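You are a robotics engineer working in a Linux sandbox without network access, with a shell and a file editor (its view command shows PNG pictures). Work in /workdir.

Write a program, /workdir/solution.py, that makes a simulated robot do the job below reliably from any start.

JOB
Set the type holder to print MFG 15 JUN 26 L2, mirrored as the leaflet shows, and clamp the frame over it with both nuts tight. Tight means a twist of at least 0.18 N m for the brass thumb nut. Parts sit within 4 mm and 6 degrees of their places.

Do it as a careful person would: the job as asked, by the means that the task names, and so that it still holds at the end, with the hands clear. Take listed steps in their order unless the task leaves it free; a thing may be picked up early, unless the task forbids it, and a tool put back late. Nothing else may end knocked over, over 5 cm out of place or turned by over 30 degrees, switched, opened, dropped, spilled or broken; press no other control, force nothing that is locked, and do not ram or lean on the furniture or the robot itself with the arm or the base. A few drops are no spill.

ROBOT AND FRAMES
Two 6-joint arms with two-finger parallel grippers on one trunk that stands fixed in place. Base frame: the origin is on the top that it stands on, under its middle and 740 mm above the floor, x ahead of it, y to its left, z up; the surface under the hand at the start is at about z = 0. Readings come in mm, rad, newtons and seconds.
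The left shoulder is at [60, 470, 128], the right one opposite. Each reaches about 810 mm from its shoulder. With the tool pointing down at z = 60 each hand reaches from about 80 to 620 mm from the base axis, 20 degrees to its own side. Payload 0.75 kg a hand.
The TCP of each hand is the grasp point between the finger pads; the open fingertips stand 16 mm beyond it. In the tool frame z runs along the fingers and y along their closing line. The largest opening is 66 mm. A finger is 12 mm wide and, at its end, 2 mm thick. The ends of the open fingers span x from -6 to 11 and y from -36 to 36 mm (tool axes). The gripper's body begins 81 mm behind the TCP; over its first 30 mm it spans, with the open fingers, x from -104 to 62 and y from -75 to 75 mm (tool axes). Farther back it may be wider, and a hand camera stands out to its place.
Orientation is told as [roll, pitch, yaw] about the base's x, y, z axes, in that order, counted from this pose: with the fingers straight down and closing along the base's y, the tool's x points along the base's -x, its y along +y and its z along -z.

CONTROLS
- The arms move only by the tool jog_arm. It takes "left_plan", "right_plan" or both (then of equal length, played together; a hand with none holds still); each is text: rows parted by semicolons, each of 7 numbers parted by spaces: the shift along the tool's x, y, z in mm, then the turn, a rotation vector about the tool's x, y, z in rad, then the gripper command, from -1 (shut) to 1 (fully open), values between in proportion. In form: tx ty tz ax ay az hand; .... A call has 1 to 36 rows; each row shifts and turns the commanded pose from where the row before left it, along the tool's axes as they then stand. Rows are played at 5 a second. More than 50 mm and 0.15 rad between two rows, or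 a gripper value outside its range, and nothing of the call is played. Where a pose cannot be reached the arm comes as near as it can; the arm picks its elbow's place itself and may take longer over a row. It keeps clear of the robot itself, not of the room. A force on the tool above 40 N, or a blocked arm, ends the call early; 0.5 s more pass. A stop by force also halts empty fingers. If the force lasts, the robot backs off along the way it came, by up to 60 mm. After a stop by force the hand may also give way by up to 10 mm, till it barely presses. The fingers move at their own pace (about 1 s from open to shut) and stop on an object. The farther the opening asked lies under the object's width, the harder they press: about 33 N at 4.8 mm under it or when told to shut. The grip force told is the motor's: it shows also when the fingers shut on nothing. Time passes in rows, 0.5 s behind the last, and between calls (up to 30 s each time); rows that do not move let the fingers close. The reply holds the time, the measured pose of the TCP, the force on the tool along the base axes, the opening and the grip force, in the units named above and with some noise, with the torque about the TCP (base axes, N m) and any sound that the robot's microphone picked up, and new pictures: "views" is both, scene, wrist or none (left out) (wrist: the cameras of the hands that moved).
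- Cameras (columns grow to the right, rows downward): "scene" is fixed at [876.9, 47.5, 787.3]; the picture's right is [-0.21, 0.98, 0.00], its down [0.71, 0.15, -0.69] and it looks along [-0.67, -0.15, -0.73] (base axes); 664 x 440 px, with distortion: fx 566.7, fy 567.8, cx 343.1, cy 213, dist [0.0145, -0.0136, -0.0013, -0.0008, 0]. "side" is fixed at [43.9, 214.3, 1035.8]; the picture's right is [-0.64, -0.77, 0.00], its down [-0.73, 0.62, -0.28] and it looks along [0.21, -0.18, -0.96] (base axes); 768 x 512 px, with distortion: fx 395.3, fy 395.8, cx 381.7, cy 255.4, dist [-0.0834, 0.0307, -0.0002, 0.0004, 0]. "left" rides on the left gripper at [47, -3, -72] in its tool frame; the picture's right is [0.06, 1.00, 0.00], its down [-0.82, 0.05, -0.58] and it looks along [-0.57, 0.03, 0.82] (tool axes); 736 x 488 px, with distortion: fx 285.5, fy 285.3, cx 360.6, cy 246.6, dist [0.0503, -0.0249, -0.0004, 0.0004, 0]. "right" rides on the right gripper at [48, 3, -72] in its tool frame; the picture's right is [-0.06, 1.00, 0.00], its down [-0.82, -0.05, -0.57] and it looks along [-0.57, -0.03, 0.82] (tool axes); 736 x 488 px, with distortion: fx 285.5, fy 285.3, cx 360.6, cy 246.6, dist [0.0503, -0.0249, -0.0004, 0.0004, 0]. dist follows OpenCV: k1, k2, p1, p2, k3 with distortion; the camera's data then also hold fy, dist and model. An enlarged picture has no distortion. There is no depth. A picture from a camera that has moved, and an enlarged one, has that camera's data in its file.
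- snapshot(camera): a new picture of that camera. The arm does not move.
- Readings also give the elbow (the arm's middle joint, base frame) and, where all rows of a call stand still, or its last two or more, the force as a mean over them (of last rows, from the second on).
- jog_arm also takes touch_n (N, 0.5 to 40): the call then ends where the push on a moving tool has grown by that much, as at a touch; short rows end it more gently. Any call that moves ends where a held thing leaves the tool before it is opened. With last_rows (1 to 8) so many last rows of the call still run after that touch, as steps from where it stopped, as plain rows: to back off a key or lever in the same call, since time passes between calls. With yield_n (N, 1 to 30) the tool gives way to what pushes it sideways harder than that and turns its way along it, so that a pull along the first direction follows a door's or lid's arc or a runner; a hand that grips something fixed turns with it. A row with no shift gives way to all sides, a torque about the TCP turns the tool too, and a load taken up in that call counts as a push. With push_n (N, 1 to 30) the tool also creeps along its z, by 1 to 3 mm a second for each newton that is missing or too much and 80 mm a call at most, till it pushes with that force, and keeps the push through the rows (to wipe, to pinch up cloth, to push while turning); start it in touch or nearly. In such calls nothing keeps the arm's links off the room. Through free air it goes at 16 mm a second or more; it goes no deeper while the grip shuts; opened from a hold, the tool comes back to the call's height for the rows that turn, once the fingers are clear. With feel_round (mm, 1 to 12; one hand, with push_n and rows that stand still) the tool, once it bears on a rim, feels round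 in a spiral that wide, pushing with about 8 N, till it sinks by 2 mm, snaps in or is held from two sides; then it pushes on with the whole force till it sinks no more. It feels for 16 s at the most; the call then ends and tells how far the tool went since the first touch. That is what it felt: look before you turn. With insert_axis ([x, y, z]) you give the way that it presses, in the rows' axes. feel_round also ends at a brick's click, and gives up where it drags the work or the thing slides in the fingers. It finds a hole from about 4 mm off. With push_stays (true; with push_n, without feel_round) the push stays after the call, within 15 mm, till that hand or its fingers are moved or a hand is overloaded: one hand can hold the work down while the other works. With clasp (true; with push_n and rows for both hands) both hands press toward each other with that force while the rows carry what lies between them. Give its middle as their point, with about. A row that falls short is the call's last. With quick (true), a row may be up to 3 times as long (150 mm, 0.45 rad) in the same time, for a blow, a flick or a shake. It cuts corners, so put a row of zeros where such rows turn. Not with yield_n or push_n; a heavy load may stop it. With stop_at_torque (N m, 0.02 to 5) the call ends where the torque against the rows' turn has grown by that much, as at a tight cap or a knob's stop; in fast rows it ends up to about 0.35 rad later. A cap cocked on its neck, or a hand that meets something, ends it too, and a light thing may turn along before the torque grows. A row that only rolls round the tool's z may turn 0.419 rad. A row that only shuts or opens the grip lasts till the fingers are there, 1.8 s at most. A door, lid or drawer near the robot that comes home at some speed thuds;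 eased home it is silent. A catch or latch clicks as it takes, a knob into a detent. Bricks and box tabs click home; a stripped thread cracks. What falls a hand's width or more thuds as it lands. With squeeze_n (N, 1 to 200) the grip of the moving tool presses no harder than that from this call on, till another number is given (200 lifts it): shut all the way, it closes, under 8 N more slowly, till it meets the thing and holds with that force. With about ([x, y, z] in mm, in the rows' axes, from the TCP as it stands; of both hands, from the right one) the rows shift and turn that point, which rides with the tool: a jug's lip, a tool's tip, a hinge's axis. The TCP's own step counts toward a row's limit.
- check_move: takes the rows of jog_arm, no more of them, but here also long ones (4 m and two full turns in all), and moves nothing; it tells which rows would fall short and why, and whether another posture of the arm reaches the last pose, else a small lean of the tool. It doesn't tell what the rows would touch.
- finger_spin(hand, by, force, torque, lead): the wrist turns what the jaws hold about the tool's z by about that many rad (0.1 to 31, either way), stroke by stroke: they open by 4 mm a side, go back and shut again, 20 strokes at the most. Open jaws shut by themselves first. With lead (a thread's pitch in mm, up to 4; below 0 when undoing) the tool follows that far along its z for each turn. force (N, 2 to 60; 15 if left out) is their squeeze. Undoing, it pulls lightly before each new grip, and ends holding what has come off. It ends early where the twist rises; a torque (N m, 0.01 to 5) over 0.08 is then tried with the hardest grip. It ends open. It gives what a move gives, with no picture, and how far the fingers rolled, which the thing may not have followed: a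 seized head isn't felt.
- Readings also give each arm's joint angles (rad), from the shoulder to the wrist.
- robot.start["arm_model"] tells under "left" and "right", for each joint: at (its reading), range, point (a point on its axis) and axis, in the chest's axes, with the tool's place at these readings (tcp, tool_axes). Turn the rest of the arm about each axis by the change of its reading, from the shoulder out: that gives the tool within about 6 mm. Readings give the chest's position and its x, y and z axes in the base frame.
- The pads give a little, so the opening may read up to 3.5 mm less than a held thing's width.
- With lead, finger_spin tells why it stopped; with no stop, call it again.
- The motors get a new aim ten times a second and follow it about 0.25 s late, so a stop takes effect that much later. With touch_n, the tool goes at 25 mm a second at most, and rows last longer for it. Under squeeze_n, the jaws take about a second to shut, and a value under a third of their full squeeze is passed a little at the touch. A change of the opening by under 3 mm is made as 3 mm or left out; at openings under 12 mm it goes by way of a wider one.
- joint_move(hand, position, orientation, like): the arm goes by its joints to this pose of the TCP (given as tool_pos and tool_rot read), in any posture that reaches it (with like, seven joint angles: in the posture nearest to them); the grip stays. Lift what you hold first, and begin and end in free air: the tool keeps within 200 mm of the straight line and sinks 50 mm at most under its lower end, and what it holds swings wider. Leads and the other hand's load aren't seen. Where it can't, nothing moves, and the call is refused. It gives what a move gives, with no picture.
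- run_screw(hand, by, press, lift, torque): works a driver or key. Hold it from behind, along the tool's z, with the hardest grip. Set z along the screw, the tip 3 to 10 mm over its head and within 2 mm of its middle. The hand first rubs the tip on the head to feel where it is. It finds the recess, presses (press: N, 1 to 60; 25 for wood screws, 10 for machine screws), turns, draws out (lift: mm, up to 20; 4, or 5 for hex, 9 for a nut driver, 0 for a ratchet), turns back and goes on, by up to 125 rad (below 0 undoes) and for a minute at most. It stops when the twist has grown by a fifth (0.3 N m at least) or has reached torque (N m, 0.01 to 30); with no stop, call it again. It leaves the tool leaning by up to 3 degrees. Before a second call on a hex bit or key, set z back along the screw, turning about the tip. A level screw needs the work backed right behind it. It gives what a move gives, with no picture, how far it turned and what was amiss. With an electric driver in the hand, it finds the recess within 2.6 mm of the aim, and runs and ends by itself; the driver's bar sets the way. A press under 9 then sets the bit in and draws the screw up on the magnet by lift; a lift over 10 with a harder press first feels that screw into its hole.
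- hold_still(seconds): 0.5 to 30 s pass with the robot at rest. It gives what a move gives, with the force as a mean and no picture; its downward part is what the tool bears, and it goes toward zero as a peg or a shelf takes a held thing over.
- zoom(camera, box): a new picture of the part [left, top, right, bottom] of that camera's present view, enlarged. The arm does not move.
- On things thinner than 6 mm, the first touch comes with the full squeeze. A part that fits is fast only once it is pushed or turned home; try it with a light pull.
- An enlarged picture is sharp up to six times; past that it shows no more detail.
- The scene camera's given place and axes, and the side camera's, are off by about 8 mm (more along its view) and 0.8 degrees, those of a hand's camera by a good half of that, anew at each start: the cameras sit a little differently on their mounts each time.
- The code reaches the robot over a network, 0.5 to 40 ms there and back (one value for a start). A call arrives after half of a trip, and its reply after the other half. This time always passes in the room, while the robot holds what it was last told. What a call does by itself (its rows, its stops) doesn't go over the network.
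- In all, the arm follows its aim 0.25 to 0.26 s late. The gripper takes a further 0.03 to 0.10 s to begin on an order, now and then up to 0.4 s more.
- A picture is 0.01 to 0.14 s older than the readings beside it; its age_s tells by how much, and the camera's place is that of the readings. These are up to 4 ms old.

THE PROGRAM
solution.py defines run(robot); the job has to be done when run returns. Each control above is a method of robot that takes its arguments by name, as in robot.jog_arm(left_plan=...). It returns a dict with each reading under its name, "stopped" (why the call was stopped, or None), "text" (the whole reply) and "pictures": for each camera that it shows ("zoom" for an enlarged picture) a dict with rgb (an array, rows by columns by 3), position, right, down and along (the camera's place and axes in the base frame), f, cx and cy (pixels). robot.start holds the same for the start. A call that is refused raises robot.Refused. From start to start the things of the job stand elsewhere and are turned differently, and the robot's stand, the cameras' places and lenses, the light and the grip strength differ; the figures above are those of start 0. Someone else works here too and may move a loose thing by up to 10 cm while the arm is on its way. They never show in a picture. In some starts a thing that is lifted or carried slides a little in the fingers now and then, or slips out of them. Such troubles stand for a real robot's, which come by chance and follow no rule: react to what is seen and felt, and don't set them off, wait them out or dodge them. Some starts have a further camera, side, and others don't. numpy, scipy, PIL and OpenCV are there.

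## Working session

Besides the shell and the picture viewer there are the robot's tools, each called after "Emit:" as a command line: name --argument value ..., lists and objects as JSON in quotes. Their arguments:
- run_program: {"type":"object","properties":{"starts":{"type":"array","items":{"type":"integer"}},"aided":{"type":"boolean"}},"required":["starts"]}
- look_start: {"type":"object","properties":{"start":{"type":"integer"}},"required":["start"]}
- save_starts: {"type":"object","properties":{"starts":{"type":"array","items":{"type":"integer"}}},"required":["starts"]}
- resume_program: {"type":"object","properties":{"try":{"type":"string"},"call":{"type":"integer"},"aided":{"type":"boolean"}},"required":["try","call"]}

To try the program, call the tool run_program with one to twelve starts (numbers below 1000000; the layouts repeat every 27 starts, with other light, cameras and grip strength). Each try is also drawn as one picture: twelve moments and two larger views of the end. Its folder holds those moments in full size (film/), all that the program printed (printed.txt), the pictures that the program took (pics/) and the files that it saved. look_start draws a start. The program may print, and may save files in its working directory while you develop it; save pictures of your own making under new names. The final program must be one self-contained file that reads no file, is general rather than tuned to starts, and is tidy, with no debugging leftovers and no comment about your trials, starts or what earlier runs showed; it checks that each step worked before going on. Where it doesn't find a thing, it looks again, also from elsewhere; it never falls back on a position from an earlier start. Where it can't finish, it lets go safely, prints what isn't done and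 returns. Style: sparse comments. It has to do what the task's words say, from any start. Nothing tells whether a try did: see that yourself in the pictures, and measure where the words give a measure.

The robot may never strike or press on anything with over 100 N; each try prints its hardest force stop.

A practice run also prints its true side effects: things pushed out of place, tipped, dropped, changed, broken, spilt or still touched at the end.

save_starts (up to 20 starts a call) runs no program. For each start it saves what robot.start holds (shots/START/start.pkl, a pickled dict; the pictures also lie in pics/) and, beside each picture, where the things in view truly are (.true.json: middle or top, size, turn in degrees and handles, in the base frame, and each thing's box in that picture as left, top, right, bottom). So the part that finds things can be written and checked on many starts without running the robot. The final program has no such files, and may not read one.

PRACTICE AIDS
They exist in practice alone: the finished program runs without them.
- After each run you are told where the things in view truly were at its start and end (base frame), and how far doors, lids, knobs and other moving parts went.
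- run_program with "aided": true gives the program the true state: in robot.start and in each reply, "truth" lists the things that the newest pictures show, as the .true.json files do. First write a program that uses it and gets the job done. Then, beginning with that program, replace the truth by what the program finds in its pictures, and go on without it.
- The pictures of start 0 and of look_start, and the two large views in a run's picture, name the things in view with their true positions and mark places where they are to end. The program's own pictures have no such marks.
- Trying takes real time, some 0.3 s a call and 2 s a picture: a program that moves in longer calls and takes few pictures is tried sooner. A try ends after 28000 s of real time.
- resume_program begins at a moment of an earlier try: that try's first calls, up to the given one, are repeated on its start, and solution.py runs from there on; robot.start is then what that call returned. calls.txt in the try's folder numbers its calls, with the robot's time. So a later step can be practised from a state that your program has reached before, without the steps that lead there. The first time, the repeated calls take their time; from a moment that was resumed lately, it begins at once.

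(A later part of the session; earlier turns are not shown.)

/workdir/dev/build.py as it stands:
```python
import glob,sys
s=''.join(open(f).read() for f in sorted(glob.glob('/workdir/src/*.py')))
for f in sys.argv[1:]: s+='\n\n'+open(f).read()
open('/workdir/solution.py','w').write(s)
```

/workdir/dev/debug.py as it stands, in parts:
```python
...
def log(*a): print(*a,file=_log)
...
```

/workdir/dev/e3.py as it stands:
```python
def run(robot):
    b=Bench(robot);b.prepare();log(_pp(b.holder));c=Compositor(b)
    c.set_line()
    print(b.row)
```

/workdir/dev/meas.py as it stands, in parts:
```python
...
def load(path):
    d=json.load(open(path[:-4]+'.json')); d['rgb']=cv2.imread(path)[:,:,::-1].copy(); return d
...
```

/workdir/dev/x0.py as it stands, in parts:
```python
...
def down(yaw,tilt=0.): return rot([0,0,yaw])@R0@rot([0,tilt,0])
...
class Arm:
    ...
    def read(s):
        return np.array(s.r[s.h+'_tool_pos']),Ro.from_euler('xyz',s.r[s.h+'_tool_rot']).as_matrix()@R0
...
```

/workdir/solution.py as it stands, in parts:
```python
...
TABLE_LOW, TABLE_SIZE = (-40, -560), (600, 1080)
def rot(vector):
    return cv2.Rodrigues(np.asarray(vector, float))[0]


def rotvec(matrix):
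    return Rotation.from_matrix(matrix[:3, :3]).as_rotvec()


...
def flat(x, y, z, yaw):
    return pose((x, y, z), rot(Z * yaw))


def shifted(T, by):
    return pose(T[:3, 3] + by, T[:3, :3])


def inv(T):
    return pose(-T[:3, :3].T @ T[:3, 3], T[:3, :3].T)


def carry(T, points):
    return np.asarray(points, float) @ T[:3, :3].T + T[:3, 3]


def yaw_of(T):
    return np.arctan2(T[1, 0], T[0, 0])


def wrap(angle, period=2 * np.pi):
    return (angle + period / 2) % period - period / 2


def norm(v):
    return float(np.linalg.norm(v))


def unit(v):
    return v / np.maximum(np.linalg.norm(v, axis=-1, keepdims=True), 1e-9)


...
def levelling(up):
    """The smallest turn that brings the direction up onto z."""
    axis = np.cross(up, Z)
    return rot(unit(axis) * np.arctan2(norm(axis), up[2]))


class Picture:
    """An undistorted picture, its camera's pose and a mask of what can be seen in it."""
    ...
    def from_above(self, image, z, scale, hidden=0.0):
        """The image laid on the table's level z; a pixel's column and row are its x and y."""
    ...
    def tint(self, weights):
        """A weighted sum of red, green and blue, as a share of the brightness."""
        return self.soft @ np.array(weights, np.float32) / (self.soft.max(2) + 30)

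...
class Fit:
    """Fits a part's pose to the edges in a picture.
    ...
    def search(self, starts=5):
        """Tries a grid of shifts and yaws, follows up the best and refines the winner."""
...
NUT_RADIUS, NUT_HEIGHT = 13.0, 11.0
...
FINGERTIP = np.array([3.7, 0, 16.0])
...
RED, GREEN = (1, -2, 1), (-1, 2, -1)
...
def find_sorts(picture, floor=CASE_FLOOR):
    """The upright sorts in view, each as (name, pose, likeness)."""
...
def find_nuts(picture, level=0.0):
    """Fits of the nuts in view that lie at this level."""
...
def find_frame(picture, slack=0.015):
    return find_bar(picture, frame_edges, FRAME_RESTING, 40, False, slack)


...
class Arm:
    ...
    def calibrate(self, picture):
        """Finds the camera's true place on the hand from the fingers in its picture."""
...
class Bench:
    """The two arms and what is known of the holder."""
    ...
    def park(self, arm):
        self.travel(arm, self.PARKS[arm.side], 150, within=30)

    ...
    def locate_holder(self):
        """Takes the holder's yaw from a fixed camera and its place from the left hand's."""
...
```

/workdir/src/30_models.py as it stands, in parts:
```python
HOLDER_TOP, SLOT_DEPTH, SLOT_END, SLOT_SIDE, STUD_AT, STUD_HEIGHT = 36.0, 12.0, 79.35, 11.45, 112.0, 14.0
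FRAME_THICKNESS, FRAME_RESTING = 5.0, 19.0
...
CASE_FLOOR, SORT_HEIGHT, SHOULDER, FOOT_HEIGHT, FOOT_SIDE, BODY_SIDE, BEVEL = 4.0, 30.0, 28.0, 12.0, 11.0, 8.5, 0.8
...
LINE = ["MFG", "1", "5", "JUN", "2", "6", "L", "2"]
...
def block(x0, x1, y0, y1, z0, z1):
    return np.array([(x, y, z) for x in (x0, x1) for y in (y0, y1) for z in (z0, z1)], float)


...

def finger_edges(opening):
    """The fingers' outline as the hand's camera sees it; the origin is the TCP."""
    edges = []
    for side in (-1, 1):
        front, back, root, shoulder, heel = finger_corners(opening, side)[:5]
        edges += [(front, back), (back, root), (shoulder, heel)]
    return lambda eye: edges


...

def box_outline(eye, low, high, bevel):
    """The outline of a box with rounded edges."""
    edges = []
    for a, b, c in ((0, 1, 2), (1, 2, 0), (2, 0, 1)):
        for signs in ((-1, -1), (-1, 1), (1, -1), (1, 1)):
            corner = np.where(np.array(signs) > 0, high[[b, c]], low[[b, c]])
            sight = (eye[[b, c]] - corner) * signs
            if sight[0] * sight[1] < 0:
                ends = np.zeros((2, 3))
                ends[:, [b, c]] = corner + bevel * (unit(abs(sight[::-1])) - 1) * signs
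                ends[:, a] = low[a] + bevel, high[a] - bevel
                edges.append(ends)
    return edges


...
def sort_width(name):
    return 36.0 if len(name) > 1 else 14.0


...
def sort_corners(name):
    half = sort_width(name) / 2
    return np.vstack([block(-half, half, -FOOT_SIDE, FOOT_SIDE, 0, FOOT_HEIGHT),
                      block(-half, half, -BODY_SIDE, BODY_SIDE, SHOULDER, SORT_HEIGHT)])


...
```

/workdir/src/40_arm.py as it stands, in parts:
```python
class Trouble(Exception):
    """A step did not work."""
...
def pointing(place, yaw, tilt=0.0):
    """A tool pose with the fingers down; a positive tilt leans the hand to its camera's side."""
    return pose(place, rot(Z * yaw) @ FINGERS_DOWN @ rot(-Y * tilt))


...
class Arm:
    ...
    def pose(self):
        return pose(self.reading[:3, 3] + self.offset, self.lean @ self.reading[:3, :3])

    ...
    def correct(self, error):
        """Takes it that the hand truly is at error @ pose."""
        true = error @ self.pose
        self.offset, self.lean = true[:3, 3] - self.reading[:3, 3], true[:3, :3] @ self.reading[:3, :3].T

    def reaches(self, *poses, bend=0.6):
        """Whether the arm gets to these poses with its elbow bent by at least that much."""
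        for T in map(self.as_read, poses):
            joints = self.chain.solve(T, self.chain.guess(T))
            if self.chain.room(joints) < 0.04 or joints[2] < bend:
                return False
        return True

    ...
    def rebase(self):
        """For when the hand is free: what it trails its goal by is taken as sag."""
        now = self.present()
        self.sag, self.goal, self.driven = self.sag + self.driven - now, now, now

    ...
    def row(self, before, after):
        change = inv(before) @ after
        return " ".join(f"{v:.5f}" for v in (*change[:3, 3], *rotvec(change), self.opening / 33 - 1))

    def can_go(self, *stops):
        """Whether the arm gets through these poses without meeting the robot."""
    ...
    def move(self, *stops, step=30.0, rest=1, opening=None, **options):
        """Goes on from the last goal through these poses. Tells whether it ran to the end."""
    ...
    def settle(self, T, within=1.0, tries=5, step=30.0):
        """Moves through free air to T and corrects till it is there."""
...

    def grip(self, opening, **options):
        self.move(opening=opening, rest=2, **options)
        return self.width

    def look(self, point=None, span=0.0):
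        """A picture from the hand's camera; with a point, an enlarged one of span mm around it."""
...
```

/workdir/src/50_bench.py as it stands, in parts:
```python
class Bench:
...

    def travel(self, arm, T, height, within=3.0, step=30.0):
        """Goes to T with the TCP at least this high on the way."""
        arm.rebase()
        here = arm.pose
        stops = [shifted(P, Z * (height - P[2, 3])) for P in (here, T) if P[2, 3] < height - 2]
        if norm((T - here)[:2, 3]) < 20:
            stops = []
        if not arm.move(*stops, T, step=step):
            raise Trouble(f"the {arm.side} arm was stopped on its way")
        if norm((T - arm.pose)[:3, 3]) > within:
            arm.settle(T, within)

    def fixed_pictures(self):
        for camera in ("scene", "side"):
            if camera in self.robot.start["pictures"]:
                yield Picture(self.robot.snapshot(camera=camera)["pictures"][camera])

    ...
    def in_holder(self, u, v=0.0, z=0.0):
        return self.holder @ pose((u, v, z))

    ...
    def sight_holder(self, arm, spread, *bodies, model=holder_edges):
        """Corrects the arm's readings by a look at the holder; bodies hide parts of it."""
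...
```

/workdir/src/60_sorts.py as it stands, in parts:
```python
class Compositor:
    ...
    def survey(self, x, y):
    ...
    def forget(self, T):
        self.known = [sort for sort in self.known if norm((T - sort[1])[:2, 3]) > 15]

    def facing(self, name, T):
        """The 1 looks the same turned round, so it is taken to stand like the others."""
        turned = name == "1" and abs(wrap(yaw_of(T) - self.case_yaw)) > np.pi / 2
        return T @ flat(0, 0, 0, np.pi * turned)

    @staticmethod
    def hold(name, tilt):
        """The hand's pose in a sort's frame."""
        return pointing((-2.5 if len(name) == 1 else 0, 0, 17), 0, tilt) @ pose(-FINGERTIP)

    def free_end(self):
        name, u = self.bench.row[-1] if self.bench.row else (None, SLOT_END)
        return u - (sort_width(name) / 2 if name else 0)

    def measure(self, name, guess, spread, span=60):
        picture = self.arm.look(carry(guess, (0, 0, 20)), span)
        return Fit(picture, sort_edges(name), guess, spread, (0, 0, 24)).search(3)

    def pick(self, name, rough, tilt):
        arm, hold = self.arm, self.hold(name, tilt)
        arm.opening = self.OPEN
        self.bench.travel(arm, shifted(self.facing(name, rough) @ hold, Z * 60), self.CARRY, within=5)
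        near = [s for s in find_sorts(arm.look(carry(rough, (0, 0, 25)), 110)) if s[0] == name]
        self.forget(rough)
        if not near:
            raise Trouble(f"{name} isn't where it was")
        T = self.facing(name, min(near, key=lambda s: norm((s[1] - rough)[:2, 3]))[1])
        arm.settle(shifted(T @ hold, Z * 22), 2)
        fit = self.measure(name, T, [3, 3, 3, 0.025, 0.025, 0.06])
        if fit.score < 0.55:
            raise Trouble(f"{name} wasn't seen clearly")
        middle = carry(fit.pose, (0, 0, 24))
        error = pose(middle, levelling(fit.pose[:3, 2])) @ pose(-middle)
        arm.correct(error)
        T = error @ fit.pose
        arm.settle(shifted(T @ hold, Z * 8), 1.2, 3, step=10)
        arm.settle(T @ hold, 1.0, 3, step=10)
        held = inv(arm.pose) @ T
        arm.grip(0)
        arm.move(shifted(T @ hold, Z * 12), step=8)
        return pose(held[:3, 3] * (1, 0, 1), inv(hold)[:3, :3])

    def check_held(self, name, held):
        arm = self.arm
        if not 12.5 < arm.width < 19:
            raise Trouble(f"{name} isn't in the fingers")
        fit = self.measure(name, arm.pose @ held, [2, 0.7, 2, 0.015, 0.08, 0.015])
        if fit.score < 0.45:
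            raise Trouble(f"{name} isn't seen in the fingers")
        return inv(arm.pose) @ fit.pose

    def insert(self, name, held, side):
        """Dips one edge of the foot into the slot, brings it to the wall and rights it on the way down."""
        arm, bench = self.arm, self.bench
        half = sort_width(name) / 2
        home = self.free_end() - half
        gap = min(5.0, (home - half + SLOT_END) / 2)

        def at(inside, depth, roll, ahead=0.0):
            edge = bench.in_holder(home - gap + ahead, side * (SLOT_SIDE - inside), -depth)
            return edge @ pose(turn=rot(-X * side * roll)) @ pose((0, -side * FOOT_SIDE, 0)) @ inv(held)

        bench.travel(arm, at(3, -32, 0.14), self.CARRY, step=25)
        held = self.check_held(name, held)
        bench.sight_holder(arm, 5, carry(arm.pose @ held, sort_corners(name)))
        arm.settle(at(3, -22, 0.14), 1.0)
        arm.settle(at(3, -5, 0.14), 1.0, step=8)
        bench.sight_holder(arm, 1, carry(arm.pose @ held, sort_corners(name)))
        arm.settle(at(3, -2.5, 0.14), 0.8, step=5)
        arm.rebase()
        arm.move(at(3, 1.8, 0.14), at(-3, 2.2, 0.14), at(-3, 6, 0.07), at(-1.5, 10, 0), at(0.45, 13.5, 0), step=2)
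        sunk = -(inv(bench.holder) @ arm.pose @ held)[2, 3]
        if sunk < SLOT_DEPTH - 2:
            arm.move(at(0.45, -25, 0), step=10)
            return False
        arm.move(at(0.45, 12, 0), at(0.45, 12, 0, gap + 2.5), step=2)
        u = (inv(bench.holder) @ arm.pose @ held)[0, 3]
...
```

```bash
cd /workdir && python3 - <<'E'
s=open('src/40_arm.py').read()
s=s.replace('''    def grip(self, opening, **options):
''','''    def lower(self, most):
        """Goes straight down till the hand bears on something, and eases off. Tells whether it does."""
        self.rebase()
        start = self.pose
        for depth in np.arange(5, most + 5, 5):
            before = self.pose[2, 3]
            if not self.move(shifted(start, -Z * depth), step=3):
                return True
            if depth > 5 and before - self.pose[2, 3] < 2.5:
                self.move(shifted(start, Z * (self.pose[2, 3] - start[2, 3] - 1)), step=3)
                return True
        return False

    def grip(self, opening, **options):
''')
open('src/40_arm.py','w').write(s)

s=open('src/50_bench.py').read()
old=s[s.index("    def travel(self"):s.index("    def fixed_pictures(self):")]
new='''    @staticmethod
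    def way(arm, T, height):
        """The stops on the way to T with the TCP at least this high."""
        if norm((T - arm.pose)[:2, 3]) < 20 and norm(rotvec(inv(T) @ arm.pose)) < 0.3:
            return [T]
        return [shifted(P, Z * (height - P[2, 3])) for P in (arm.pose, T) if P[2, 3] < height - 2] + [T]

    def travel(self, arm, T, height, within=3.0, step=30.0):
        arm.rebase()
        if not arm.move(*self.way(arm, T, height), step=step):
            raise Trouble(f"the {arm.side} arm was stopped on its way")
        if norm((T - arm.pose)[:3, 3]) > within:
            arm.settle(T, within, 3)

    def can_take(self, arm, grasp, height):
        """Whether the arm can come down to this grasp, with room to spare towards its base."""
        inward = 14 * unit((arm.chain.shoulder - grasp[:3, 3]) * (1, 1, 0)) - 6 * Z
        return (arm.reaches(grasp, shifted(grasp, Z * 60), bend=0.8)
                and arm.can_go(*self.way(arm, shifted(grasp, Z * 60), height), shifted(grasp, inward)))

    @staticmethod
    def take(arm, grasp, thing, slack=3.0):
        """Comes down to the grasp, shuts the fingers and lifts a little. Gives the thing's pose in the hand."""
        arm.settle(shifted(grasp, Z * 9), 1.5, 2, step=10)
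        arm.settle(grasp, 1.3, 3, step=6)
        if norm((grasp - arm.pose)[:3, 3]) > slack:
            raise Trouble("the fingers didn't get to their place")
        held = inv(arm.pose) @ thing
        held[1, 3] = 0
        arm.grip(0)
        arm.move(shifted(grasp, Z * 14), step=6)
        return held

    def put_down(self, arm, T, held, opening, height):
        self.travel(arm, shifted(T @ inv(held), Z * 18), height, step=25)
        if not arm.lower(40):
            raise Trouble("the table wasn't felt")
        landed = arm.pose @ held
        arm.grip(opening)
        arm.move(shifted(arm.pose, Z * 15), shifted(arm.pose, Z * 50), step=12)
        return landed

    def overview(self, arm, x, y, z=240):
        self.travel(arm, pointing((x, y, z), 0), 150, within=20)
        return arm.look()

    def clearance(self, T, opening, wall):
        """How far the hand stays from the holder, the mast and what may lean back from x = wall."""
        points = carry(T, hand_points(opening))
        local = abs(carry(inv(self.holder), points))
        local[:, 2] = points[:, 2]
        holder = min(np.linalg.norm(np.maximum(local - size, 0), axis=1).min() for size in ((126, 40, 8), (126, 22, 56)))
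        mast = np.linalg.norm(points[:, :2], axis=1).min() - 45
        return min(holder, mast, (wall + 0.7 * points[:, 2] - points[:, 0]).min())

    @staticmethod
    def bare_spots(picture, room):
        """Places on the table with so much bare top around them."""
        green, _ = picture.from_above(picture.tint(GREEN), 0, 0.5)
        bare = cv2.morphologyEx((green > 0.08).astype(np.uint8), cv2.MORPH_CLOSE, np.ones((2, 2)))
        distance = 2 * cv2.distanceTransform(np.pad(bare, 1), cv2.DIST_L2, 5)[1:-1, 1:-1]
        return np.argwhere(distance[::5, ::5] > room)[:, ::-1] * 10.0 + TABLE_LOW

'''
s=s.replace(old,new)
open('src/50_bench.py','w').write(s)

s=open('src/30_models.py').read()
s=s.replace('''def box_outline(eye''','''def hand_points(opening):
    """Points on the outside of the fingers and of the gripper's body."""
    fingers = [(x, side * (opening / 2 + out), z) for z, out in ((16, 2), (8, 7), (0, 11), (-12, 18), (-24, 25), (-36, 42))
               for x in (-7, 12) for side in (-1, 1)]
    return np.array(fingers + [(x, y, -81) for x in (-104, -50, 0, 62) for y in (-75, 0, 75)])


def box_outline(eye''')
s=s.replace('''def finger_edges(opening):''','''def frame_bars():
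    return [block(*x, *y, -FRAME_THICKNESS, 0) for x, y in (((-126, 126), (-20, -9.3)), ((-126, 126), (9.3, 20)),
                                                            ((-126, -80.5), (-20, 20)), ((80.5, 126), (-20, 20)))]


def finger_edges(opening):''')
open('src/30_models.py','w').write(s)

s=open('src/60_sorts.py').read()
old=s[s.index("    def pick(self, name, rough, tilt):"):]
new='''    def pick(self, name, rough, hold):
        arm = self.arm
        arm.opening = self.OPEN
        self.bench.travel(arm, shifted(rough @ hold, Z * 60), self.CARRY, within=6)
        near = [self.facing(name, T) for seen, T, _ in find_sorts(arm.look(carry(rough, (0, 0, 25)), 110), rough[2, 3])
                if seen == name]
        self.forget(rough)
        T = min(near, key=lambda T: norm((T - rough)[:2, 3]), default=None)
        if T is None or abs(wrap(yaw_of(T) - yaw_of(rough))) > 0.4:
            raise Trouble(f"{name} isn't where it was")
        arm.settle(shifted(T @ hold, Z * 22), 2.5, 2)
        fit = self.measure(name, T, [3, 3, 3, 0.025, 0.025, 0.06])
        if fit.score < 0.55:
            raise Trouble(f"{name} wasn't seen clearly")
        T = arm.level_by(fit.pose, (0, 0, 24))
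        held = self.bench.take(arm, T @ hold, T)
        return self.check_held(name, pose(held[:3, 3], inv(hold)[:3, :3]))

    def check_held(self, name, held):
        arm = self.arm
        if not 12.5 < arm.width < 19:
            raise Trouble(f"{name} isn't in the fingers")
        fit = self.measure(name, arm.pose @ held, [2, 1, 2, 0.015, 0.08, 0.015])
        if fit.score < 0.45:
            raise Trouble(f"{name} isn't seen in the fingers")
        return inv(arm.pose) @ fit.pose

    def insert(self, name, held, side):
        """Dips one edge of the foot into the slot, brings it to the wall and rights it on the way down."""
        arm, bench = self.arm, self.bench
        half = sort_width(name) / 2
        home = self.free_end() - half
        last = home - half + SLOT_END < 8
        u = home - (4 if last else 5.5)

        def at(u, inside, depth, roll=0.15):
            edge = bench.in_holder(u, side * (SLOT_SIDE - inside), -depth)
            return edge @ pose(turn=rot(-X * side * roll)) @ pose((0, -side * FOOT_SIDE, 0)) @ inv(held)

        def edge():
            return carry(inv(bench.holder) @ arm.pose @ held, (0, side * FOOT_SIDE, 0)) * (1, 1, -1)

        bench.travel(arm, at(u, 3.5, -34), self.CARRY, 8, step=25)
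        held = self.check_held(name, held)
        bench.sight_holder(arm, 5, carry(arm.pose @ held, sort_corners(name)))
        arm.settle(at(u, 3.5, -23), 1.8, 3, step=12)
        arm.settle(at(u, 3.5, -7), 1.8, 2, step=8)
        bench.sight_holder(arm, 1, carry(arm.pose @ held, sort_corners(name)))
        arm.settle(at(u, 3.5, -4), 1.5, 3, step=5)
        if last:
            u = home + 0.3
            arm.move(at(u + 1.5, 3.5, -4), at(u, 3.5, -3), step=2)
        for depth in (3.5, 6, 8):
            arm.move(at(u, 3.5, depth), step=2.5)
            if edge()[2] > 1.8:
                break
        arm.move(at(u, -4, depth), at(u, -4, depth + 3, 0.08), at(u, -2, 10, 0), at(u, 0.45, 14, 0), step=2.5)
        if edge()[2] < SLOT_DEPTH - 2:
            arm.move(at(u, 0.45, 15, 0), at(u - 1, -2, 16, 0), at(u, 2.5, 16, 0), at(u, 0.45, 15, 0), step=2)
        if edge()[2] < SLOT_DEPTH - 2:
            arm.move(at(u, 0.45, -25, 0), step=8)
            return False
        arm.move(at(u, 0.45, 11.5, 0), at(home + 3, 0.45, 11.5, 0), step=2.5)
        u = edge()[0]
        arm.move(at(u, 0.45, 12.5, 0), step=2)
        arm.grip(28)
        arm.move(shifted(arm.pose, Z * 20), shifted(arm.pose, Z * 45), step=12)
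        bench.row.append((name, u))
        return True

    def setting_hold(self, name, T):
        """A hold with which the sort can both be taken and be set, if there is one."""
        home = self.bench.in_holder(self.free_end() - sort_width(name) / 2 + 4, 0, -SLOT_DEPTH)
        for bend in (1.1, 0.88):
            for tilt in (0.2, 0.3, 0.1, 0.4, 0.0, 0.5):
                hold = self.hold(name, tilt)
                if self.arm.reaches(home @ hold, bend=bend) and self.bench.can_take(self.arm, T @ hold, self.CARRY):
                    return hold
        return None

    def restage(self, name, T):
        """Stands a sort that is awkward to take on a bare spot, turned as it will be set."""
        arm, bench = self.arm, self.bench
        holds = [flat(0, 0, 0, turn) @ self.hold(name, tilt)
                 for turn in (0, np.pi) for tilt in (0, -0.15, 0.15, -0.3, 0.3, -0.45, 0.45)]
        spots = np.vstack([bench.bare_spots(bench.overview(arm, x, 230), 42) for x in (130, 330)])
        spots = spots[np.argsort(np.linalg.norm(spots - (220, 200), axis=1))][:120:3]
        for hold in holds:
            if bench.can_take(arm, T @ hold, self.CARRY):
                for spot in spots:
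                    stage = flat(*spot, 0, yaw_of(bench.holder))
                    if (bench.clearance(stage @ hold, self.OPEN, 400) > 15 and bench.can_take(arm, stage @ hold, self.CARRY)
                            and self.setting_hold(name, stage) is not None):
                        return bench.put_down(arm, stage, self.pick(name, T, hold), self.OPEN, self.CARRY)
        raise Trouble(f"{name} is out of reach")

    def set_sort(self, name):
        arm, bench = self.arm, self.bench
        arm.opening = self.OPEN
        T = self.facing(name, max((s for s in self.known if s[0] == name), key=lambda s: s[2])[1])
        hold = self.setting_hold(name, T)
        if hold is None:
            T = self.restage(name, T)
            hold = self.setting_hold(name, T)
        held = self.pick(name, T, hold)
        for side in (1, -1, 1):
            if self.insert(name, held, side):
                break
        else:
            raise Trouble(f"{name} didn't go into the slot")
        bench.sight_holder(arm, 2)
        fit = self.measure(name, bench.in_holder(bench.row[-1][1], 0, -SLOT_DEPTH), [2, 0.5, 1, 0.02, 0.02, 0.02])
        bench.row[-1] = name, (inv(bench.holder) @ fit.pose)[0, 3]

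    def set_line(self):
        self.survey(170, 250)
        self.survey(300, 250)
        for name in LINE:
            self.set_sort(name)
'''
s=s.replace(old,new)
open('src/60_sorts.py','w').write(s)

s=open('src/40_arm.py').read()
s=s.replace('''    def reaches(self, *poses''','''    def level_by(self, T, point=(0, 0, 0)):
        """Corrects the readings by a thing that is seen at T and is known to be level. Gives its pose."""
        pivot = carry(T, point)
        error = pose(pivot, levelling(T[:3, 2])) @ pose(-pivot)
        self.correct(error)
        return error @ T

    def reaches(self, *poses''')
open('src/40_arm.py','w').write(s)
E
python3 dev/build.py dev/e3.py dev/debug.py && python3 -m py_compile solution.py
```

```text
(no output)
```

Emit:
run_program --starts '[11,0,16]'

```text
start 11: the program ran to its end; ended at 321 s after 286 calls; force stops 0; side effects: none; picture: runs/014_start11/film.png
truly, at the start (base frame, mm): mfg type middle [259.0, 252.0, 19.0], turned -111.0 degrees; figure one type middle [134.0, 238.0, 19.0], turned -111.0 degrees; figure five type middle [165.0, 164.0, 19.0], turned -111.0 degrees; june type middle [227.0, 327.0, 19.0], turned -111.0 degrees; figure two type middle [175.0, 347.0, 19.0], turned -111.0 degrees; figure six type middle [218.0, 144.0, 19.0], turned -111.0 degrees; letter l type middle [207.0, 272.0, 19.0], turned -111.0 degrees; figure two type middle [238.0, 198.0, 19.0], turned -111.0 degrees; clamp frame middle [263.0, -333.0, 17.0], turned -81.0 degrees; brass thumb nut middle [174.0, -79.0, 6.0], turned -83.0 degrees; brass thumb nut middle [298.0, -74.0, 6.0], turned -166.0 degrees; sealed box carton middle [550.0, -490.0, 65.0], turned -86.0 degrees; figure three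 type middle [280.0, 307.0, 19.0], turned -111.0 degrees; frame rest middle [263.0, -333.0, 7.0], turned -81.0 degrees; type case middle [196.0, 245.0, 6.0], turned -111.0 degrees; figure seven type middle [154.0, 292.0, 19.0], turned -111.0 degrees
truly, at the end (base frame, mm): mfg type middle [235.0, -111.0, 39.0], turned -90.0 degrees; figure one type middle [235.0, -86.0, 39.0], turned -90.0 degrees; figure five type middle [235.0, -72.0, 39.0], turned -90.0 degrees; june type middle [235.0, -47.0, 39.0], turned -90.0 degrees; figure two type middle [235.0, -22.0, 39.0], turned -90.0 degrees; figure six type middle [235.0, -8.0, 39.0], turned -90.0 degrees; letter l type middle [235.0, 6.0, 39.0], turned -90.0 degrees; figure two type middle [235.0, 20.0, 39.0], turned -90.0 degrees; clamp frame middle [263.0, -333.0, 17.0], turned -81.0 degrees; brass thumb nut middle [174.0, -79.0, 6.0], turned -83.0 degrees; brass thumb nut middle [298.0, -74.0, 6.0], turned -166.0 degrees; july type middle [186.0, 218.0, 19.0], turned -111.0 degrees; exp type middle [113.0, 184.0, 19.0], turned -111.0 degrees; frame rest middle [263.0, -333.0, 7.0], turned -81.0 degrees; type case middle [196.0, 245.0, 6.0], turned -111.0 degrees; leaflet middle [494.0, -102.0, 133.0], turned -77.0 degrees
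[('MFG', np.float64(61.78813642472022)), ('1', np.float64(36.63107385718604)), ('5', np.float64(22.817828759468114)), ('JUN', np.float64(-1.3893451153626373)), ('2', np.float64(-28.424416546755978)), ('6', np.float64(-42.49330295209957)), ('L', np.float64(-56.58292810912664)), ('2', np.float64(-69.42880061639747))]

start 0: the program ran to its end; ended at 286 s after 246 calls; force stops 0; side effects: none; picture: runs/014_start0/film.png
truly, at the start (base frame, mm): mfg type middle [237.0, 238.0, 19.0], turned -81.0 degrees; figure one type middle [135.0, 163.0, 19.0], turned -81.0 degrees; figure five type middle [200.0, 114.0, 19.0], turned -81.0 degrees; june type middle [173.0, 286.0, 19.0], turned -81.0 degrees; figure two type middle [117.0, 278.0, 19.0], turned -81.0 degrees; figure six type middle [255.0, 123.0, 19.0], turned -81.0 degrees; letter l type middle [182.0, 229.0, 19.0], turned -81.0 degrees; figure two type middle [246.0, 180.0, 19.0], turned -81.0 degrees; clamp frame middle [365.0, -340.0, 17.0], turned -101.0 degrees; brass thumb nut middle [166.0, -306.0, 6.0], turned 48.0 degrees; brass thumb nut middle [260.0, -358.0, 6.0], turned 91.0 degrees; leaflet middle [524.0, 52.0, 133.0], turned -105.0 degrees; july type middle [191.0, 172.0, 19.0], turned -81.0 degrees; type case middle [186.0, 200.0, 6.0], turned -81.0 degrees; exp type middle [144.0, 106.0, 19.0], turned -81.0 degrees; figure three type middle [228.0, 295.0, 19.0], turned -81.0 degrees
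truly, at the end (base frame, mm): mfg type middle [285.0, -111.0, 39.0], turned -90.0 degrees; figure one type middle [285.0, -86.0, 39.0], turned -90.0 degrees; figure five type middle [285.0, -72.0, 39.0], turned -90.0 degrees; june type middle [285.0, -47.0, 39.0], turned -90.0 degrees; figure two type middle [285.0, 20.0, 39.0], turned -90.0 degrees; figure six type middle [285.0, -8.0, 39.0], turned -90.0 degrees; letter l type middle [285.0, 6.0, 39.0], turned -90.0 degrees; figure two type middle [285.0, -22.0, 39.0], turned -90.0 degrees; clamp frame middle [365.0, -340.0, 17.0], turned -101.0 degrees; brass thumb nut middle [166.0, -306.0, 6.0], turned 48.0 degrees; brass thumb nut middle [260.0, -358.0, 6.0], turned 91.0 degrees; exp type middle [144.0, 106.0, 19.0], turned -81.0 degrees; july type middle [191.0, 172.0, 19.0], turned -81.0 degrees; type case middle [186.0, 200.0, 6.0], turned -81.0 degrees; leaflet middle [524.0, 52.0, 133.0], turned -105.0 degrees; frame rest middle [365.0, -340.0, 7.0], turned -101.0 degrees
[('MFG', np.float64(61.38150216806655)), ('1', np.float64(36.369608871555926)), ('5', np.float64(22.11491504877536)), ('JUN', np.float64(-1.1417572292673412)), ('2', np.float64(-27.29494366556658)), ('6', np.float64(-41.7872912624175)), ('L', np.float64(-56.03217844904166)), ('2', np.float64(-69.62988451346541))]

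start 16: the program ran to its end; ended at 294 s after 248 calls; force stops 0; side effects: none; picture: runs/014_start16/film.png
truly, at the start (base frame, mm): mfg type middle [349.0, 263.0, 19.0], turned -93.0 degrees; figure one type middle [234.0, 210.0, 19.0], turned -93.0 degrees; figure five type middle [287.0, 150.0, 19.0], turned -93.0 degrees; june type middle [295.0, 324.0, 19.0], turned -93.0 degrees; figure two type middle [239.0, 326.0, 19.0], turned -93.0 degrees; figure six type middle [343.0, 147.0, 19.0], turned -93.0 degrees; letter l type middle [293.0, 266.0, 19.0], turned -93.0 degrees; figure two type middle [346.0, 205.0, 19.0], turned -93.0 degrees; clamp frame middle [305.0, -340.0, 17.0], turned -63.0 degrees; brass thumb nut middle [373.0, 38.0, 6.0], turned -83.0 degrees; brass thumb nut middle [292.0, -59.0, 6.0], turned -83.0 degrees; exp type middle [232.0, 152.0, 19.0], turned -93.0 degrees; leaflet middle [529.0, -124.0, 133.0], turned -89.0 degrees; july type middle [290.0, 208.0, 19.0], turned -93.0 degrees; figure seven type middle [237.0, 268.0, 19.0], turned -93.0 degrees; type case middle [291.0, 237.0, 6.0], turned -93.0 degrees
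truly, at the end (base frame, mm): mfg type middle [235.0, -111.0, 39.0], turned -90.0 degrees; figure one type middle [235.0, -86.0, 39.0], turned -90.0 degrees; figure five type middle [235.0, -72.0, 39.0], turned -90.0 degrees; june type middle [235.0, -47.0, 39.0], turned -90.0 degrees; figure two type middle [235.0, -22.0, 39.0], turned -90.0 degrees; figure six type middle [235.0, -8.0, 39.0], turned -90.0 degrees; letter l type middle [235.0, 6.0, 39.0], turned -90.0 degrees; figure two type middle [235.0, 20.0, 39.0], turned -90.0 degrees; clamp frame middle [305.0, -340.0, 17.0], turned -63.0 degrees; brass thumb nut middle [373.0, 38.0, 6.0], turned -83.0 degrees; brass thumb nut middle [292.0, -59.0, 6.0], turned -83.0 degrees; exp type middle [231.0, 152.0, 19.0], turned -93.0 degrees; july type middle [290.0, 208.0, 19.0], turned -93.0 degrees; type case middle [291.0, 237.0, 6.0], turned -93.0 degrees; frame rest middle [305.0, -340.0, 7.0], turned -63.0 degrees; figure seven type middle [237.0, 268.0, 19.0], turned -93.0 degrees
[('MFG', np.float64(60.5212635166749)), ('1', np.float64(36.851968024102085)), ('5', np.float64(21.02714840760632)), ('JUN', np.float64(-2.199200115342691)), ('2', np.float64(-27.90625864454157)), ('6', np.float64(-42.272851365722644)), ('L', np.float64(-55.85659212094609)), ('2', np.float64(-69.15283737133588))]
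```

```bash
cd /workdir && ls src runs | tr '\n' ' '; echo; for s in 11 0 16; do echo == $s; grep -c . runs/014_start$s/log.txt; grep -E '!!|STOP' runs/014_start$s/log.txt | cut -c1-200; grep -c 'check_held<insert' runs/014_start$s/log.txt; tail -2 runs/014_start$s/calls.txt | cut -c1-150; done; grep -E ' insert<' runs/014_start16/log.txt | cut -c1-110 | tail -24
```

```text
runs: 002_start1 004_start0 005_start0 006_start0 007_start0 008_start0 009_start1 009_start11 009_start16 009_start7 010_start0 011_start11 012_start16 013_start11 014_start0 014_start11 014_start16  src: 10_geo.py 20_pic.py 30_models.py 35_find.py 40_arm.py 50_bench.py 60_sorts.py 
== 11
244
8
285 321.3 s snapshot
286 321.5 s zoom
== 0
223
8
245 285.6 s snapshot
246 285.8 s zoom
== 16
222
8
247 294.3 s snapshot
248 294.5 s zoom
192 l insert<set_sort at[241.9 -14.6  58. ] miss[-0.4  3.4 -0.2][ 0.5 -0.1 -0.3] F[-4.2 13.8  2. ] w16.0 
193 l insert<set_sort at[242.  -14.1  57.7] miss[-0.3  0.3  0.5][-0.3 -0.5 -0.2] F[ 3.1 -9.5 -1.6] w16.0 
195 l insert<set_sort at[242.4 -14.9  57.8] miss[ 0.1 -0.5  0.6][-0.4 -0.5 -0.1] F[ 2.8 -6.1  0.9] w28.0 
196 l insert<set_sort at[240.4 -13.9 100.9] miss[-2.   1.  -1.9][ 0.3 -0.2 -0.2] F[ 0.4 -0.1 -5.6] w28.0 
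217 l insert<set_sort at[245.3   6.9  69.8] miss[0.9 0.6 2.2][-0.1 -0.2  0. ] F[ 0.4 -1.3  4.2] w16.0 
218 l insert<set_sort at[245.2   7.1  67.2] miss[0.8 0.8 2.1][-0.1 -0.2  0. ] F[ 0.1 -1.9  2.3] w16.0 
223 l insert<set_sort at[242.2   6.9  57.5] miss[-0.1  0.6  1.7][ 0.  -0.  -0.4] F[ 2.6 -3.5  7.4] w16.0 
225 l insert<set_sort at[242.3   0.4  57.9] miss[ 0.   2.6 -0.4][ 0.3  0.1 -0.4] F[-4.8 12.7  0.3] w16.0 
226 l insert<set_sort at[242.2   1.4  57.5] miss[-0.1  0.9  0.2][ 0.2 -0.  -0.5] F[  4.6 -12.2  -1.4] w16.0 
228 l insert<set_sort at[242.1   1.   57.6] miss[-0.2  0.5  0.3][ 0.   0.  -0.4] F[-1.7  4.5  0. ] w28.0 
230 l insert<set_sort at[242.4   2.6 102.1] miss[ 0.3  1.6 -0.5][ 0.2 -0.2 -0.4] F[ 0.3  0.2 -4.4] w28.0 
251 l insert<set_sort at[246.6  20.2  68.4] miss[2.  0.3 0.7][0.1 0.  0.3] F[-0.3 -0.8  3.8] w16.0 
256 l insert<set_sort at[242.5  19.3  58.1] miss[-0.  -0.6  2.2][ 0.1 -0.  -0.1] F[ 1.  -2.8  9.2] w16.0 
258 l insert<set_sort at[242.7  13.6  58.2] miss[ 0.2  2.2 -0.2][ 0.5  0.1 -0.1] F[-3.8 11.9  1.6] w16.0 
259 l insert<set_sort at[242.6  13.6  58.1] miss[ 0.1 -0.3  0.7][ 0.4  0.  -0.2] F[ 3.7 -9.   0.9] w16.0 
261 l insert<set_sort at[242.4  14.6  57.9] miss[-0.1  0.7  0.5][ 0.5  0.1 -0.2] F[-1.5  3.3 -0.6] w28.0 
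263 l insert<set_sort at[242.5  14.5 101.4] miss[ 0.1 -0.1 -1.5][ 0.5  0.  -0.1] F[ 0.6 -2.3 -3.8] w28.0 
281 l insert<set_sort at[244.9  28.1  74.7] miss[0.3 1.1 1.5][-0.5 -0.   0.3] F[ 1.1 -3.8 -1.9] w16.0 
283 l insert<set_sort at[245.3  27.6  67. ] miss[0.7 0.6 0.3][-0.4  0.1  0.5] F[-0.1 -1.7  3.6] w16.0 
288 l insert<set_sort at[242.6  28.6  56.7] miss[-0.   1.6  1.8][-0.4 -0.1 -0. ] F[ 0.6 -0.4  6.8] w16.0 
290 l insert<set_sort at[242.8  27.   56.6] miss[ 0.2  2.7 -0.8][ 0.1 -0.  -0.1] F[-4.1  9.9  0.9] w16.0 
291 l insert<set_sort at[242.7  27.4  56.6] miss[0.1 0.4 0.2][-0.2 -0.2 -0.2] F[  3.4 -10.6  -0.5] w16.0 
293 l insert<set_sort at[242.9  27.1  56.6] miss[0.3 0.1 0.2][-0.3 -0.4 -0.3] F[ 2.1 -3.1  0.7] w28.0 
294 l insert<set_sort at[242.4  28.9  99.8] miss[-0.5  1.8 -1.8][-0.1 -0.1 -0.3] F[ 0.  -0.2 -5.4] w28.0 
```

```bash
cd /workdir && cat > src/70_frame.py <<'E'


class Framer:
    """Lays the frame over the line with the right hand."""

    OPEN, CARRY = 66.0, 120.0

    def __init__(self, bench):
        self.bench, self.arm = bench, bench.right

    def locate(self):
        bench = self.bench
        spots = [fit.pose[:2, 3] for fit in map(find_frame, bench.fixed_pictures()) if fit]
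        for x, y in [spot for spot in spots if spot[1] < 0][:1] + [(300, -310), (200, -240), (400, -270), (260, -140)]:
            fit = find_frame(bench.overview(self.arm, x - 10, max(y, -330), 260), 0.04)
            if fit:
                return self.arm.level_by(fit.pose)
        raise Trouble("the frame wasn't found")

    def measure(self, guess, spread):
        fit = Fit(self.arm.look(), frame_edges, guess, spread).search()
        if fit.score < 0.55 or fit.count < 60:
            raise Trouble("the frame wasn't seen clearly")
        return fit.pose

    def pick(self):
        arm, bench = self.arm, self.bench
        arm.opening = self.OPEN
        T = self.locate()
        T = T @ flat(0, 0, 0, np.pi * (abs(wrap(yaw_of(T) - yaw_of(bench.holder))) > np.pi / 2))
        holds = [pointing((0, 0, -FRAME_THICKNESS - 2.5), yaw, tilt) @ pose(-FINGERTIP)
                 for tilt in (0, -0.15, 0.15, -0.3, 0.3) for yaw in (np.pi, 0)]
        hold = next((hold for hold in holds if arm.reaches(bench.in_holder(0, 0, 20) @ hold, bend=0.9)
                     and bench.can_take(arm, T @ hold, self.CARRY)), None)
        if hold is None:
            raise Trouble("the frame is out of reach")
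        bench.travel(arm, shifted(T @ hold, Z * 75), self.CARRY, 6)
        T = arm.level_by(self.measure(T, [8, 8, 6, 0.03, 0.03, 0.04]))
        arm.settle(shifted(T @ hold, Z * 25), 2.5, 2)
        T = self.measure(T, [2, 2, 2, 0.01, 0.01, 0.01])
        held = bench.take(arm, T @ hold, T)
        return self.check_held(held)

    def check_held(self, held):
        arm = self.arm
        if not 35 < arm.width < 43:
            raise Trouble("the frame isn't in the fingers")
        return inv(arm.pose) @ self.measure(arm.pose @ held, [3, 1, 2, 0.02, 0.05, 0.02])

    def lay(self, held):
        """Dips one bar beside the line, brings it against the type and feels for the studs."""
        arm, bench = self.arm, self.bench

        def at(u, v, height, roll=0.0):
            return bench.in_holder(u, v, height) @ pose(turn=rot(X * roll)) @ pose(Z * FRAME_THICKNESS) @ inv(held)

        def height():
            return carry(inv(bench.holder) @ arm.pose @ held, (0, 0, -FRAME_THICKNESS))[2]

        def sight(spread, model):
            bench.sight_holder(arm, spread, *(carry(arm.pose @ held, bar) for bar in frame_bars()), model=model)

        bench.travel(arm, at(0, -50, 55), self.CARRY, 8, step=20)
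        held = self.check_held(held)
        sight(8, holder_edges)
        arm.settle(at(1.3, -32, 32), 2.5, 2, step=12)
        sight(2, holder_edges)
        arm.settle(at(1.3, -2.5, 27, 0.2), 1.5, 3, step=8)
        held = self.check_held(held)
        sight(1.5, holder_body)
        arm.settle(at(1.3, -2.5, 22, 0.2), 1.2, 3, step=5)
        arm.move(at(1.3, -2.5, 12, 0.2), step=2.5)
        log('H', height())
        arm.move(at(1.3, 3.5, 12, 0.2), at(1.3, 3.5, 11.5), at(1.3, 0, 11), step=2.5)
        log('H', height())
        for u in (1, -1, -3, -1, 1, 3):
            if height() < 12:
                break
            arm.move(at(u, -3, 10.5), at(u, 3, 10.5), at(u, 0, 10.5), step=1.5)
            log('H', height())
        arm.move(at(0, 0, 1), step=2.5)
        log('H', height())
        if height() > 7:
            arm.move(at(0, 0, 35), step=6)
            return False
        arm.grip(54)
        arm.move(shifted(arm.pose, Z * 25), shifted(arm.pose, Z * 70), step=12)
        return True
E
cat > src/80_nuts.py <<'E'


class Fitter:
    """Screws the nuts down, each with the arm on its side."""

    OPEN, CARRY = 44.0, 110.0

    def __init__(self, bench):
        self.bench = bench

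    @staticmethod
    def hold(yaw, tilt=0.0):
        """The hand's pose in a nut's frame; the nut's middle is on the tool's axis."""
        return pointing((0, 0, -NUT_HEIGHT / 2), yaw, tilt) @ pose((0, 0, -13))

    def measure(self, arm, guess, spread):
        fit = Fit(arm.look(carry(guess, (0, 0, -5)), 70), nut_edges, guess, spread).search(3)
        if fit.score < 0.5:
            raise Trouble("the nut wasn't seen clearly")
        return fit.pose

    def pick(self, arm, T, hold):
        arm.opening = self.OPEN
        self.bench.travel(arm, shifted(T @ hold, Z * 65), self.CARRY, 6)
        fit = min(find_nuts(arm.look(T[:3, 3], 130)), key=lambda fit: norm((fit.pose - T)[:2, 3]), default=None)
        if fit is None or norm((fit.pose - T)[:2, 3]) > 30:
            raise Trouble("the nut isn't where it was")
        T = pose(fit.pose[:3, 3])
        arm.settle(shifted(T @ hold, Z * 24), 2.5, 2)
        T = pose(self.measure(arm, T, [3, 3, 3, 0.01, 0.01, 1e-4])[:3, 3])
        return self.check_held(arm, self.bench.take(arm, T @ hold, T))

    def check_held(self, arm, held):
        if not 21.5 < arm.width < 28:
            raise Trouble("the nut isn't in the fingers")
        return inv(arm.pose) @ self.measure(arm, arm.pose @ held, [2, 1.5, 2, 0.03, 0.03, 1e-4])
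E
cat > dev/resume.py <<'E'
import pickle,os,re
class Wrap:
    def __init__(s,robot):
        s._r=robot;n=int(re.search(r'start(\d+)',os.getcwd()).group(1))
        s.start=dict(pickle.load(open(f'/workdir/shots/{n}/start.pkl','rb')))
        s.start.update({k:v for k,v in robot.hold_still(seconds=0.5).items() if k.startswith(('left_','right_'))})
    def __getattr__(s,k): return getattr(s._r,k)
def resumed(robot):
    w=Wrap(robot);b=Bench(w)
    for a in (b.left,b.right):
        width=a.width;a.width=66;a.calibrate(Picture(w.start['pictures'][a.side]));a.width=width
    return b
def keep(b):
    pickle.dump((b.holder,b.row,[(a.offset,a.lean,a.mount) for a in(b.left,b.right)]),open('state.pkl','wb'))
def restore(b,path):
    b.holder,b.row,arms=pickle.load(open(path,'rb'))
    for a,(a_o,a_l,a_m) in zip((b.left,b.right),arms): a.offset,a.lean,a.mount=a_o,a_l,a_m
E
cat > dev/e6.py <<'E'
def run(robot):
    b=resumed(robot);b.park(b.left);b.locate_holder();b.park(b.left)
    u=SLOT_END
    for n in LINE: b.row.append((n,u-sort_width(n)/2));u-=sort_width(n)
    f=Framer(b);held=f.pick();print(f.lay(held));keep(b)
    b.right.look()
E
python3 dev/build.py dev/resume.py dev/e6.py dev/debug.py && python3 -m py_compile solution.py
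```

```text
(no output)
```

Emit:
resume_program --try "014_start0" --call 246

```text
start 0: the program ran to its end; ended at 340 s after 37 calls; force stops 0; side effects: none; picture: runs/015_start0/film.png
truly, at the start (base frame, mm): mfg type middle [237.0, 238.0, 19.0], turned -81.0 degrees; figure one type middle [135.0, 163.0, 19.0], turned -81.0 degrees; figure five type middle [200.0, 114.0, 19.0], turned -81.0 degrees; june type middle [173.0, 286.0, 19.0], turned -81.0 degrees; figure two type middle [117.0, 278.0, 19.0], turned -81.0 degrees; figure six type middle [255.0, 123.0, 19.0], turned -81.0 degrees; letter l type middle [182.0, 229.0, 19.0], turned -81.0 degrees; figure two type middle [246.0, 180.0, 19.0], turned -81.0 degrees; clamp frame middle [365.0, -340.0, 17.0], turned -101.0 degrees; brass thumb nut middle [166.0, -306.0, 6.0], turned 48.0 degrees; brass thumb nut middle [260.0, -358.0, 6.0], turned 91.0 degrees; leaflet middle [524.0, 52.0, 133.0], turned -105.0 degrees; july type middle [191.0, 172.0, 19.0], turned -81.0 degrees; type case middle [186.0, 200.0, 6.0], turned -81.0 degrees; exp type middle [144.0, 106.0, 19.0], turned -81.0 degrees; figure three type middle [228.0, 295.0, 19.0], turned -81.0 degrees
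truly, at the end (base frame, mm): mfg type middle [285.0, -111.0, 39.0], turned -90.0 degrees; figure one type middle [285.0, -86.0, 39.0], turned -90.0 degrees; figure five type middle [285.0, -72.0, 39.0], turned -90.0 degrees; june type middle [285.0, -47.0, 39.0], turned -90.0 degrees; figure two type middle [285.0, 20.0, 39.0], turned -90.0 degrees; figure six type middle [285.0, -8.0, 39.0], turned -90.0 degrees; letter l type middle [285.0, 6.0, 39.0], turned -90.0 degrees; figure two type middle [285.0, -22.0, 39.0], turned -90.0 degrees; clamp frame middle [284.0, -51.0, 39.0], turned -90.0 degrees; brass thumb nut middle [166.0, -306.0, 6.0], turned 48.0 degrees; brass thumb nut middle [260.0, -358.0, 6.0], turned 91.0 degrees; figure three type middle [228.0, 295.0, 19.0], turned -81.0 degrees; exp type middle [144.0, 106.0, 19.0], turned -81.0 degrees; july type middle [191.0, 172.0, 19.0], turned -81.0 degrees; leaflet middle [524.0, 52.0, 133.0], turned -105.0 degrees; figure seven type middle [126.0, 220.0, 19.0], turned -81.0 degrees
True
```

```bash
cd /workdir && grep -v find_bar runs/015_start0/log.txt | cut -c1-170 | tail -42; ls runs/015_start0/ov | tail -12 | tr '\n' ' '; cat tmp/cat.py
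```

```text
291 l travel<park at[245.7 332.4 243.4] miss[-4.3  2.4  3.4][-1.9 -0.8  0.7] F[ 4.3 -3.4  3.4] w27.8 
295 l travel<locate_holder at[297.2 -11.7 192.9] miss[ 2.1 -2.7 -7.1][ 1.4 -0.9  0.2] F[-6.7 14.8 -5.1] w27.8 
299 l travel<park at[240.8 333.  233.8] miss[-9.2  3.  -6.2][-1.1  0.1  0.6] F[ 4.8 -3.8  2.7] w27.8 
302 r travel<overview at[ 363.7 -330.7  258.6] miss[ 0.4 -0.7 -1.4][-0.1  0.1  0.1] F[-7.8 -2.7 -5.8] w66.0 
306 r travel<pick at[ 360.5 -326.9  104.6] miss[1.2 2.  3. ][ 0.3 -0.1 -0.2] F[0.4 1.5 4.3] w66.0 
   fit20 pick<run s0.90 n258 d[2.  3.8 0.3][-1.2 -0.3 -0.9] e[0.7 0.1 0.5] H:[287.9  69.8 -17.6] [ -1.2  -0.2 -15.4]
308 r settle<pick at[ 362.7 -331.    52. ] miss[0.2 0.7 0.1][-0.2 -0.1 -0. ] F[0.3 2.  3.9] w66.0 
   fit21 pick<run s0.99 n288 d[0.2 0.3 0.1][-0.  -0.  -0.3] e[0.6 0.  0.2] H:[288.2  70.1 -17.5] [ -0.   -0.  -15.6]
309 r settle<take at[ 362.6 -331.3   35.9] miss[-0.2  0.7 -0.1][ 0.1  0.2 -0.2] F[0.8 1.2 4.3] w66.0 
310 r settle<take at[ 363.4 -332.8   26.8] miss[ 0.6 -0.8 -0.2][ 0.  -0.   0.1] F[2.  1.4 2.6] w66.0 
311 r take<pick at[ 363.4 -333.1   25.9] miss[ 0.6 -1.1 -1.1][ 0.1 -0.1  0.1] F[3.4 1.5 5.4] w39.2 
313 r take<pick at[ 362.3 -334.7   38.4] miss[-0.5 -2.7 -2.6][-0.3  0.1  0.2] F[-1.1 -0.9 -5. ] w39.2 
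   fit22 check_held<pick s0.96 n264 d[-0.5  0.3  0.4][ 0.1  0.1 -0.2] e[0.5 0.  0.2] H:[290.   70.2  -5.4] [  0.   -0.2 -15.7]
319 r travel<lay at[239.1 -44.6 102.2] miss[-0.9  0.7 -1.6][-0.3 -0.2 -0.1] F[1.3 0.7 3.4] w39.2 
   fit23 check_held<lay s0.86 n237 d[-0.3  0.1  0.2][-0.4  0.1  0.1] e[0.5 0.  0.2] H:[ -1.  -50.7  58.5] [-0.2 -0.2  0. ]
   fit24 sight_holder<sight s0.93 n99 d[ 0.2 -6.1  0.8][-0.9 -1.  -4.5] e[2.4 1.9 1.8] 
320 r settle<lay at[258.2 -46.6  79.8] miss[ 0.4  0.2 -0.8][ 0.  -0.2 -0.2] F[0.6 2.3 2.3] w39.2 
   fit25 sight_holder<sight s0.97 n280 d[ 0.5 -0.2  0.5][-0.2  0.1 -0.1] e[0.8 0.1 0.2] 
322 r settle<lay at[284.3 -46.4  74.6] miss[-0.5  0.4 -0.7][-0.1  0.2 -0. ] F[ 3.4  8.4 -2.2] w39.2 
   fit26 check_held<lay s0.91 n250 d[ 0.1 -0.3  0.1][ 0.4  0.  -0.1] e[0.5 0.  0.2] H:[ 1.1 -4.4 31.3] [11.7 -0.1 -0.1]
   fit27 sight_holder<sight s1.00 n46 d[ 0.2  0.2 -0.2][ 0.  -0.1  0. ] e[1.2 0.6 1.3] 
324 r settle<lay at[286.9 -45.6  72.2] miss[1.7 1.  1.9][ 0.5 -0.3 -0.1] F[0.2 2.3 2.6] w39.2 
324 r settle<lay at[284.9 -47.   69.7] miss[-0.3 -0.4 -0.6][-0.1  0.  -0. ] F[ 0.3 -0.9  1.1] w39.2 
326 r lay<run at[284.2 -46.   61.8] miss[-1.   0.6  1.5][-0.1  0.   0.2] F[0.7 2.1 4.8] w39.2 
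H 13.488045637330707
331 r lay<run at[288.7 -44.5  61.2] miss[-1.5  2.   1.6][ 0.3 -0.2  0.5] F[ 3.7  8.6 -3.3] w39.2 
H 12.60586103637587
334 r lay<run at[288.7 -44.7  60. ] miss[-1.5  1.5  0.9][ 0.1 -0.1  0.3] F[ 5.4  8.4 -1.6] w39.2 
H 11.41516736554456
336 r lay<run at[289.2 -44.5  52.4] miss[-1.   0.7  2.8][ 0.1 -0.2  0.2] F[-0.9 -2.1  5.9] w39.2 
H 3.812694488527443
338 r lay<run at[284.5 -44.   52.7] miss[-5.7  1.2  3.1][0.  0.5 0.3] F[-1.8  0.6  9. ] w53.5 
340 r lay<run at[282.1 -45.2 120.3] miss[-2.4 -1.2 -2.4][-0.4  0.2  0.1] F[ 0.5 -0.8 -5.6] w54.2 
016.jpg 017.jpg 018.jpg 019.jpg 020.jpg 021.jpg 022.jpg 023.jpg 024.jpg 025.jpg 026.jpg 027.jpg import sys,cv2,numpy as np
# usage: cat.py out cols scale files...
out,cols,sc=sys.argv[1],int(sys.argv[2]),float(sys.argv[3])
ims=[]
for f in sys.argv[4:]:
    rot=f.endswith(':r')
    if rot:f=f[:-2]
    im=cv2.imread(f)
    if rot: im=im[::-1,::-1].copy()
    im=cv2.resize(im,None,fx=sc,fy=sc,interpolation=cv2.INTER_AREA if sc<1 else cv2.INTER_CUBIC)
    cv2.putText(im,f.split('/')[-1][:-4],(3,14),0,0.5,(0,255,255),1)
    ims.append(im)
H=max(i.shape[0] for i in ims);W=max(i.shape[1] for i in ims)
rows=(len(ims)+cols-1)//cols
c=np.zeros((rows*H,cols*W,3),np.uint8)
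for k,i in enumerate(ims): c[k//cols*H:k//cols*H+i.shape[0],k%cols*W:k%cols*W+i.shape[1]]=i
cv2.imwrite(out,c)
```

```bash
cd /workdir/runs/015_start0 && python3 ../../tmp/cat.py ../../tmp/a.png 2 0.75 ov/024.jpg ov/025.jpg ov/027.jpg $(ls pics/*right.png | tail -1)
```

```text
(no output)
```

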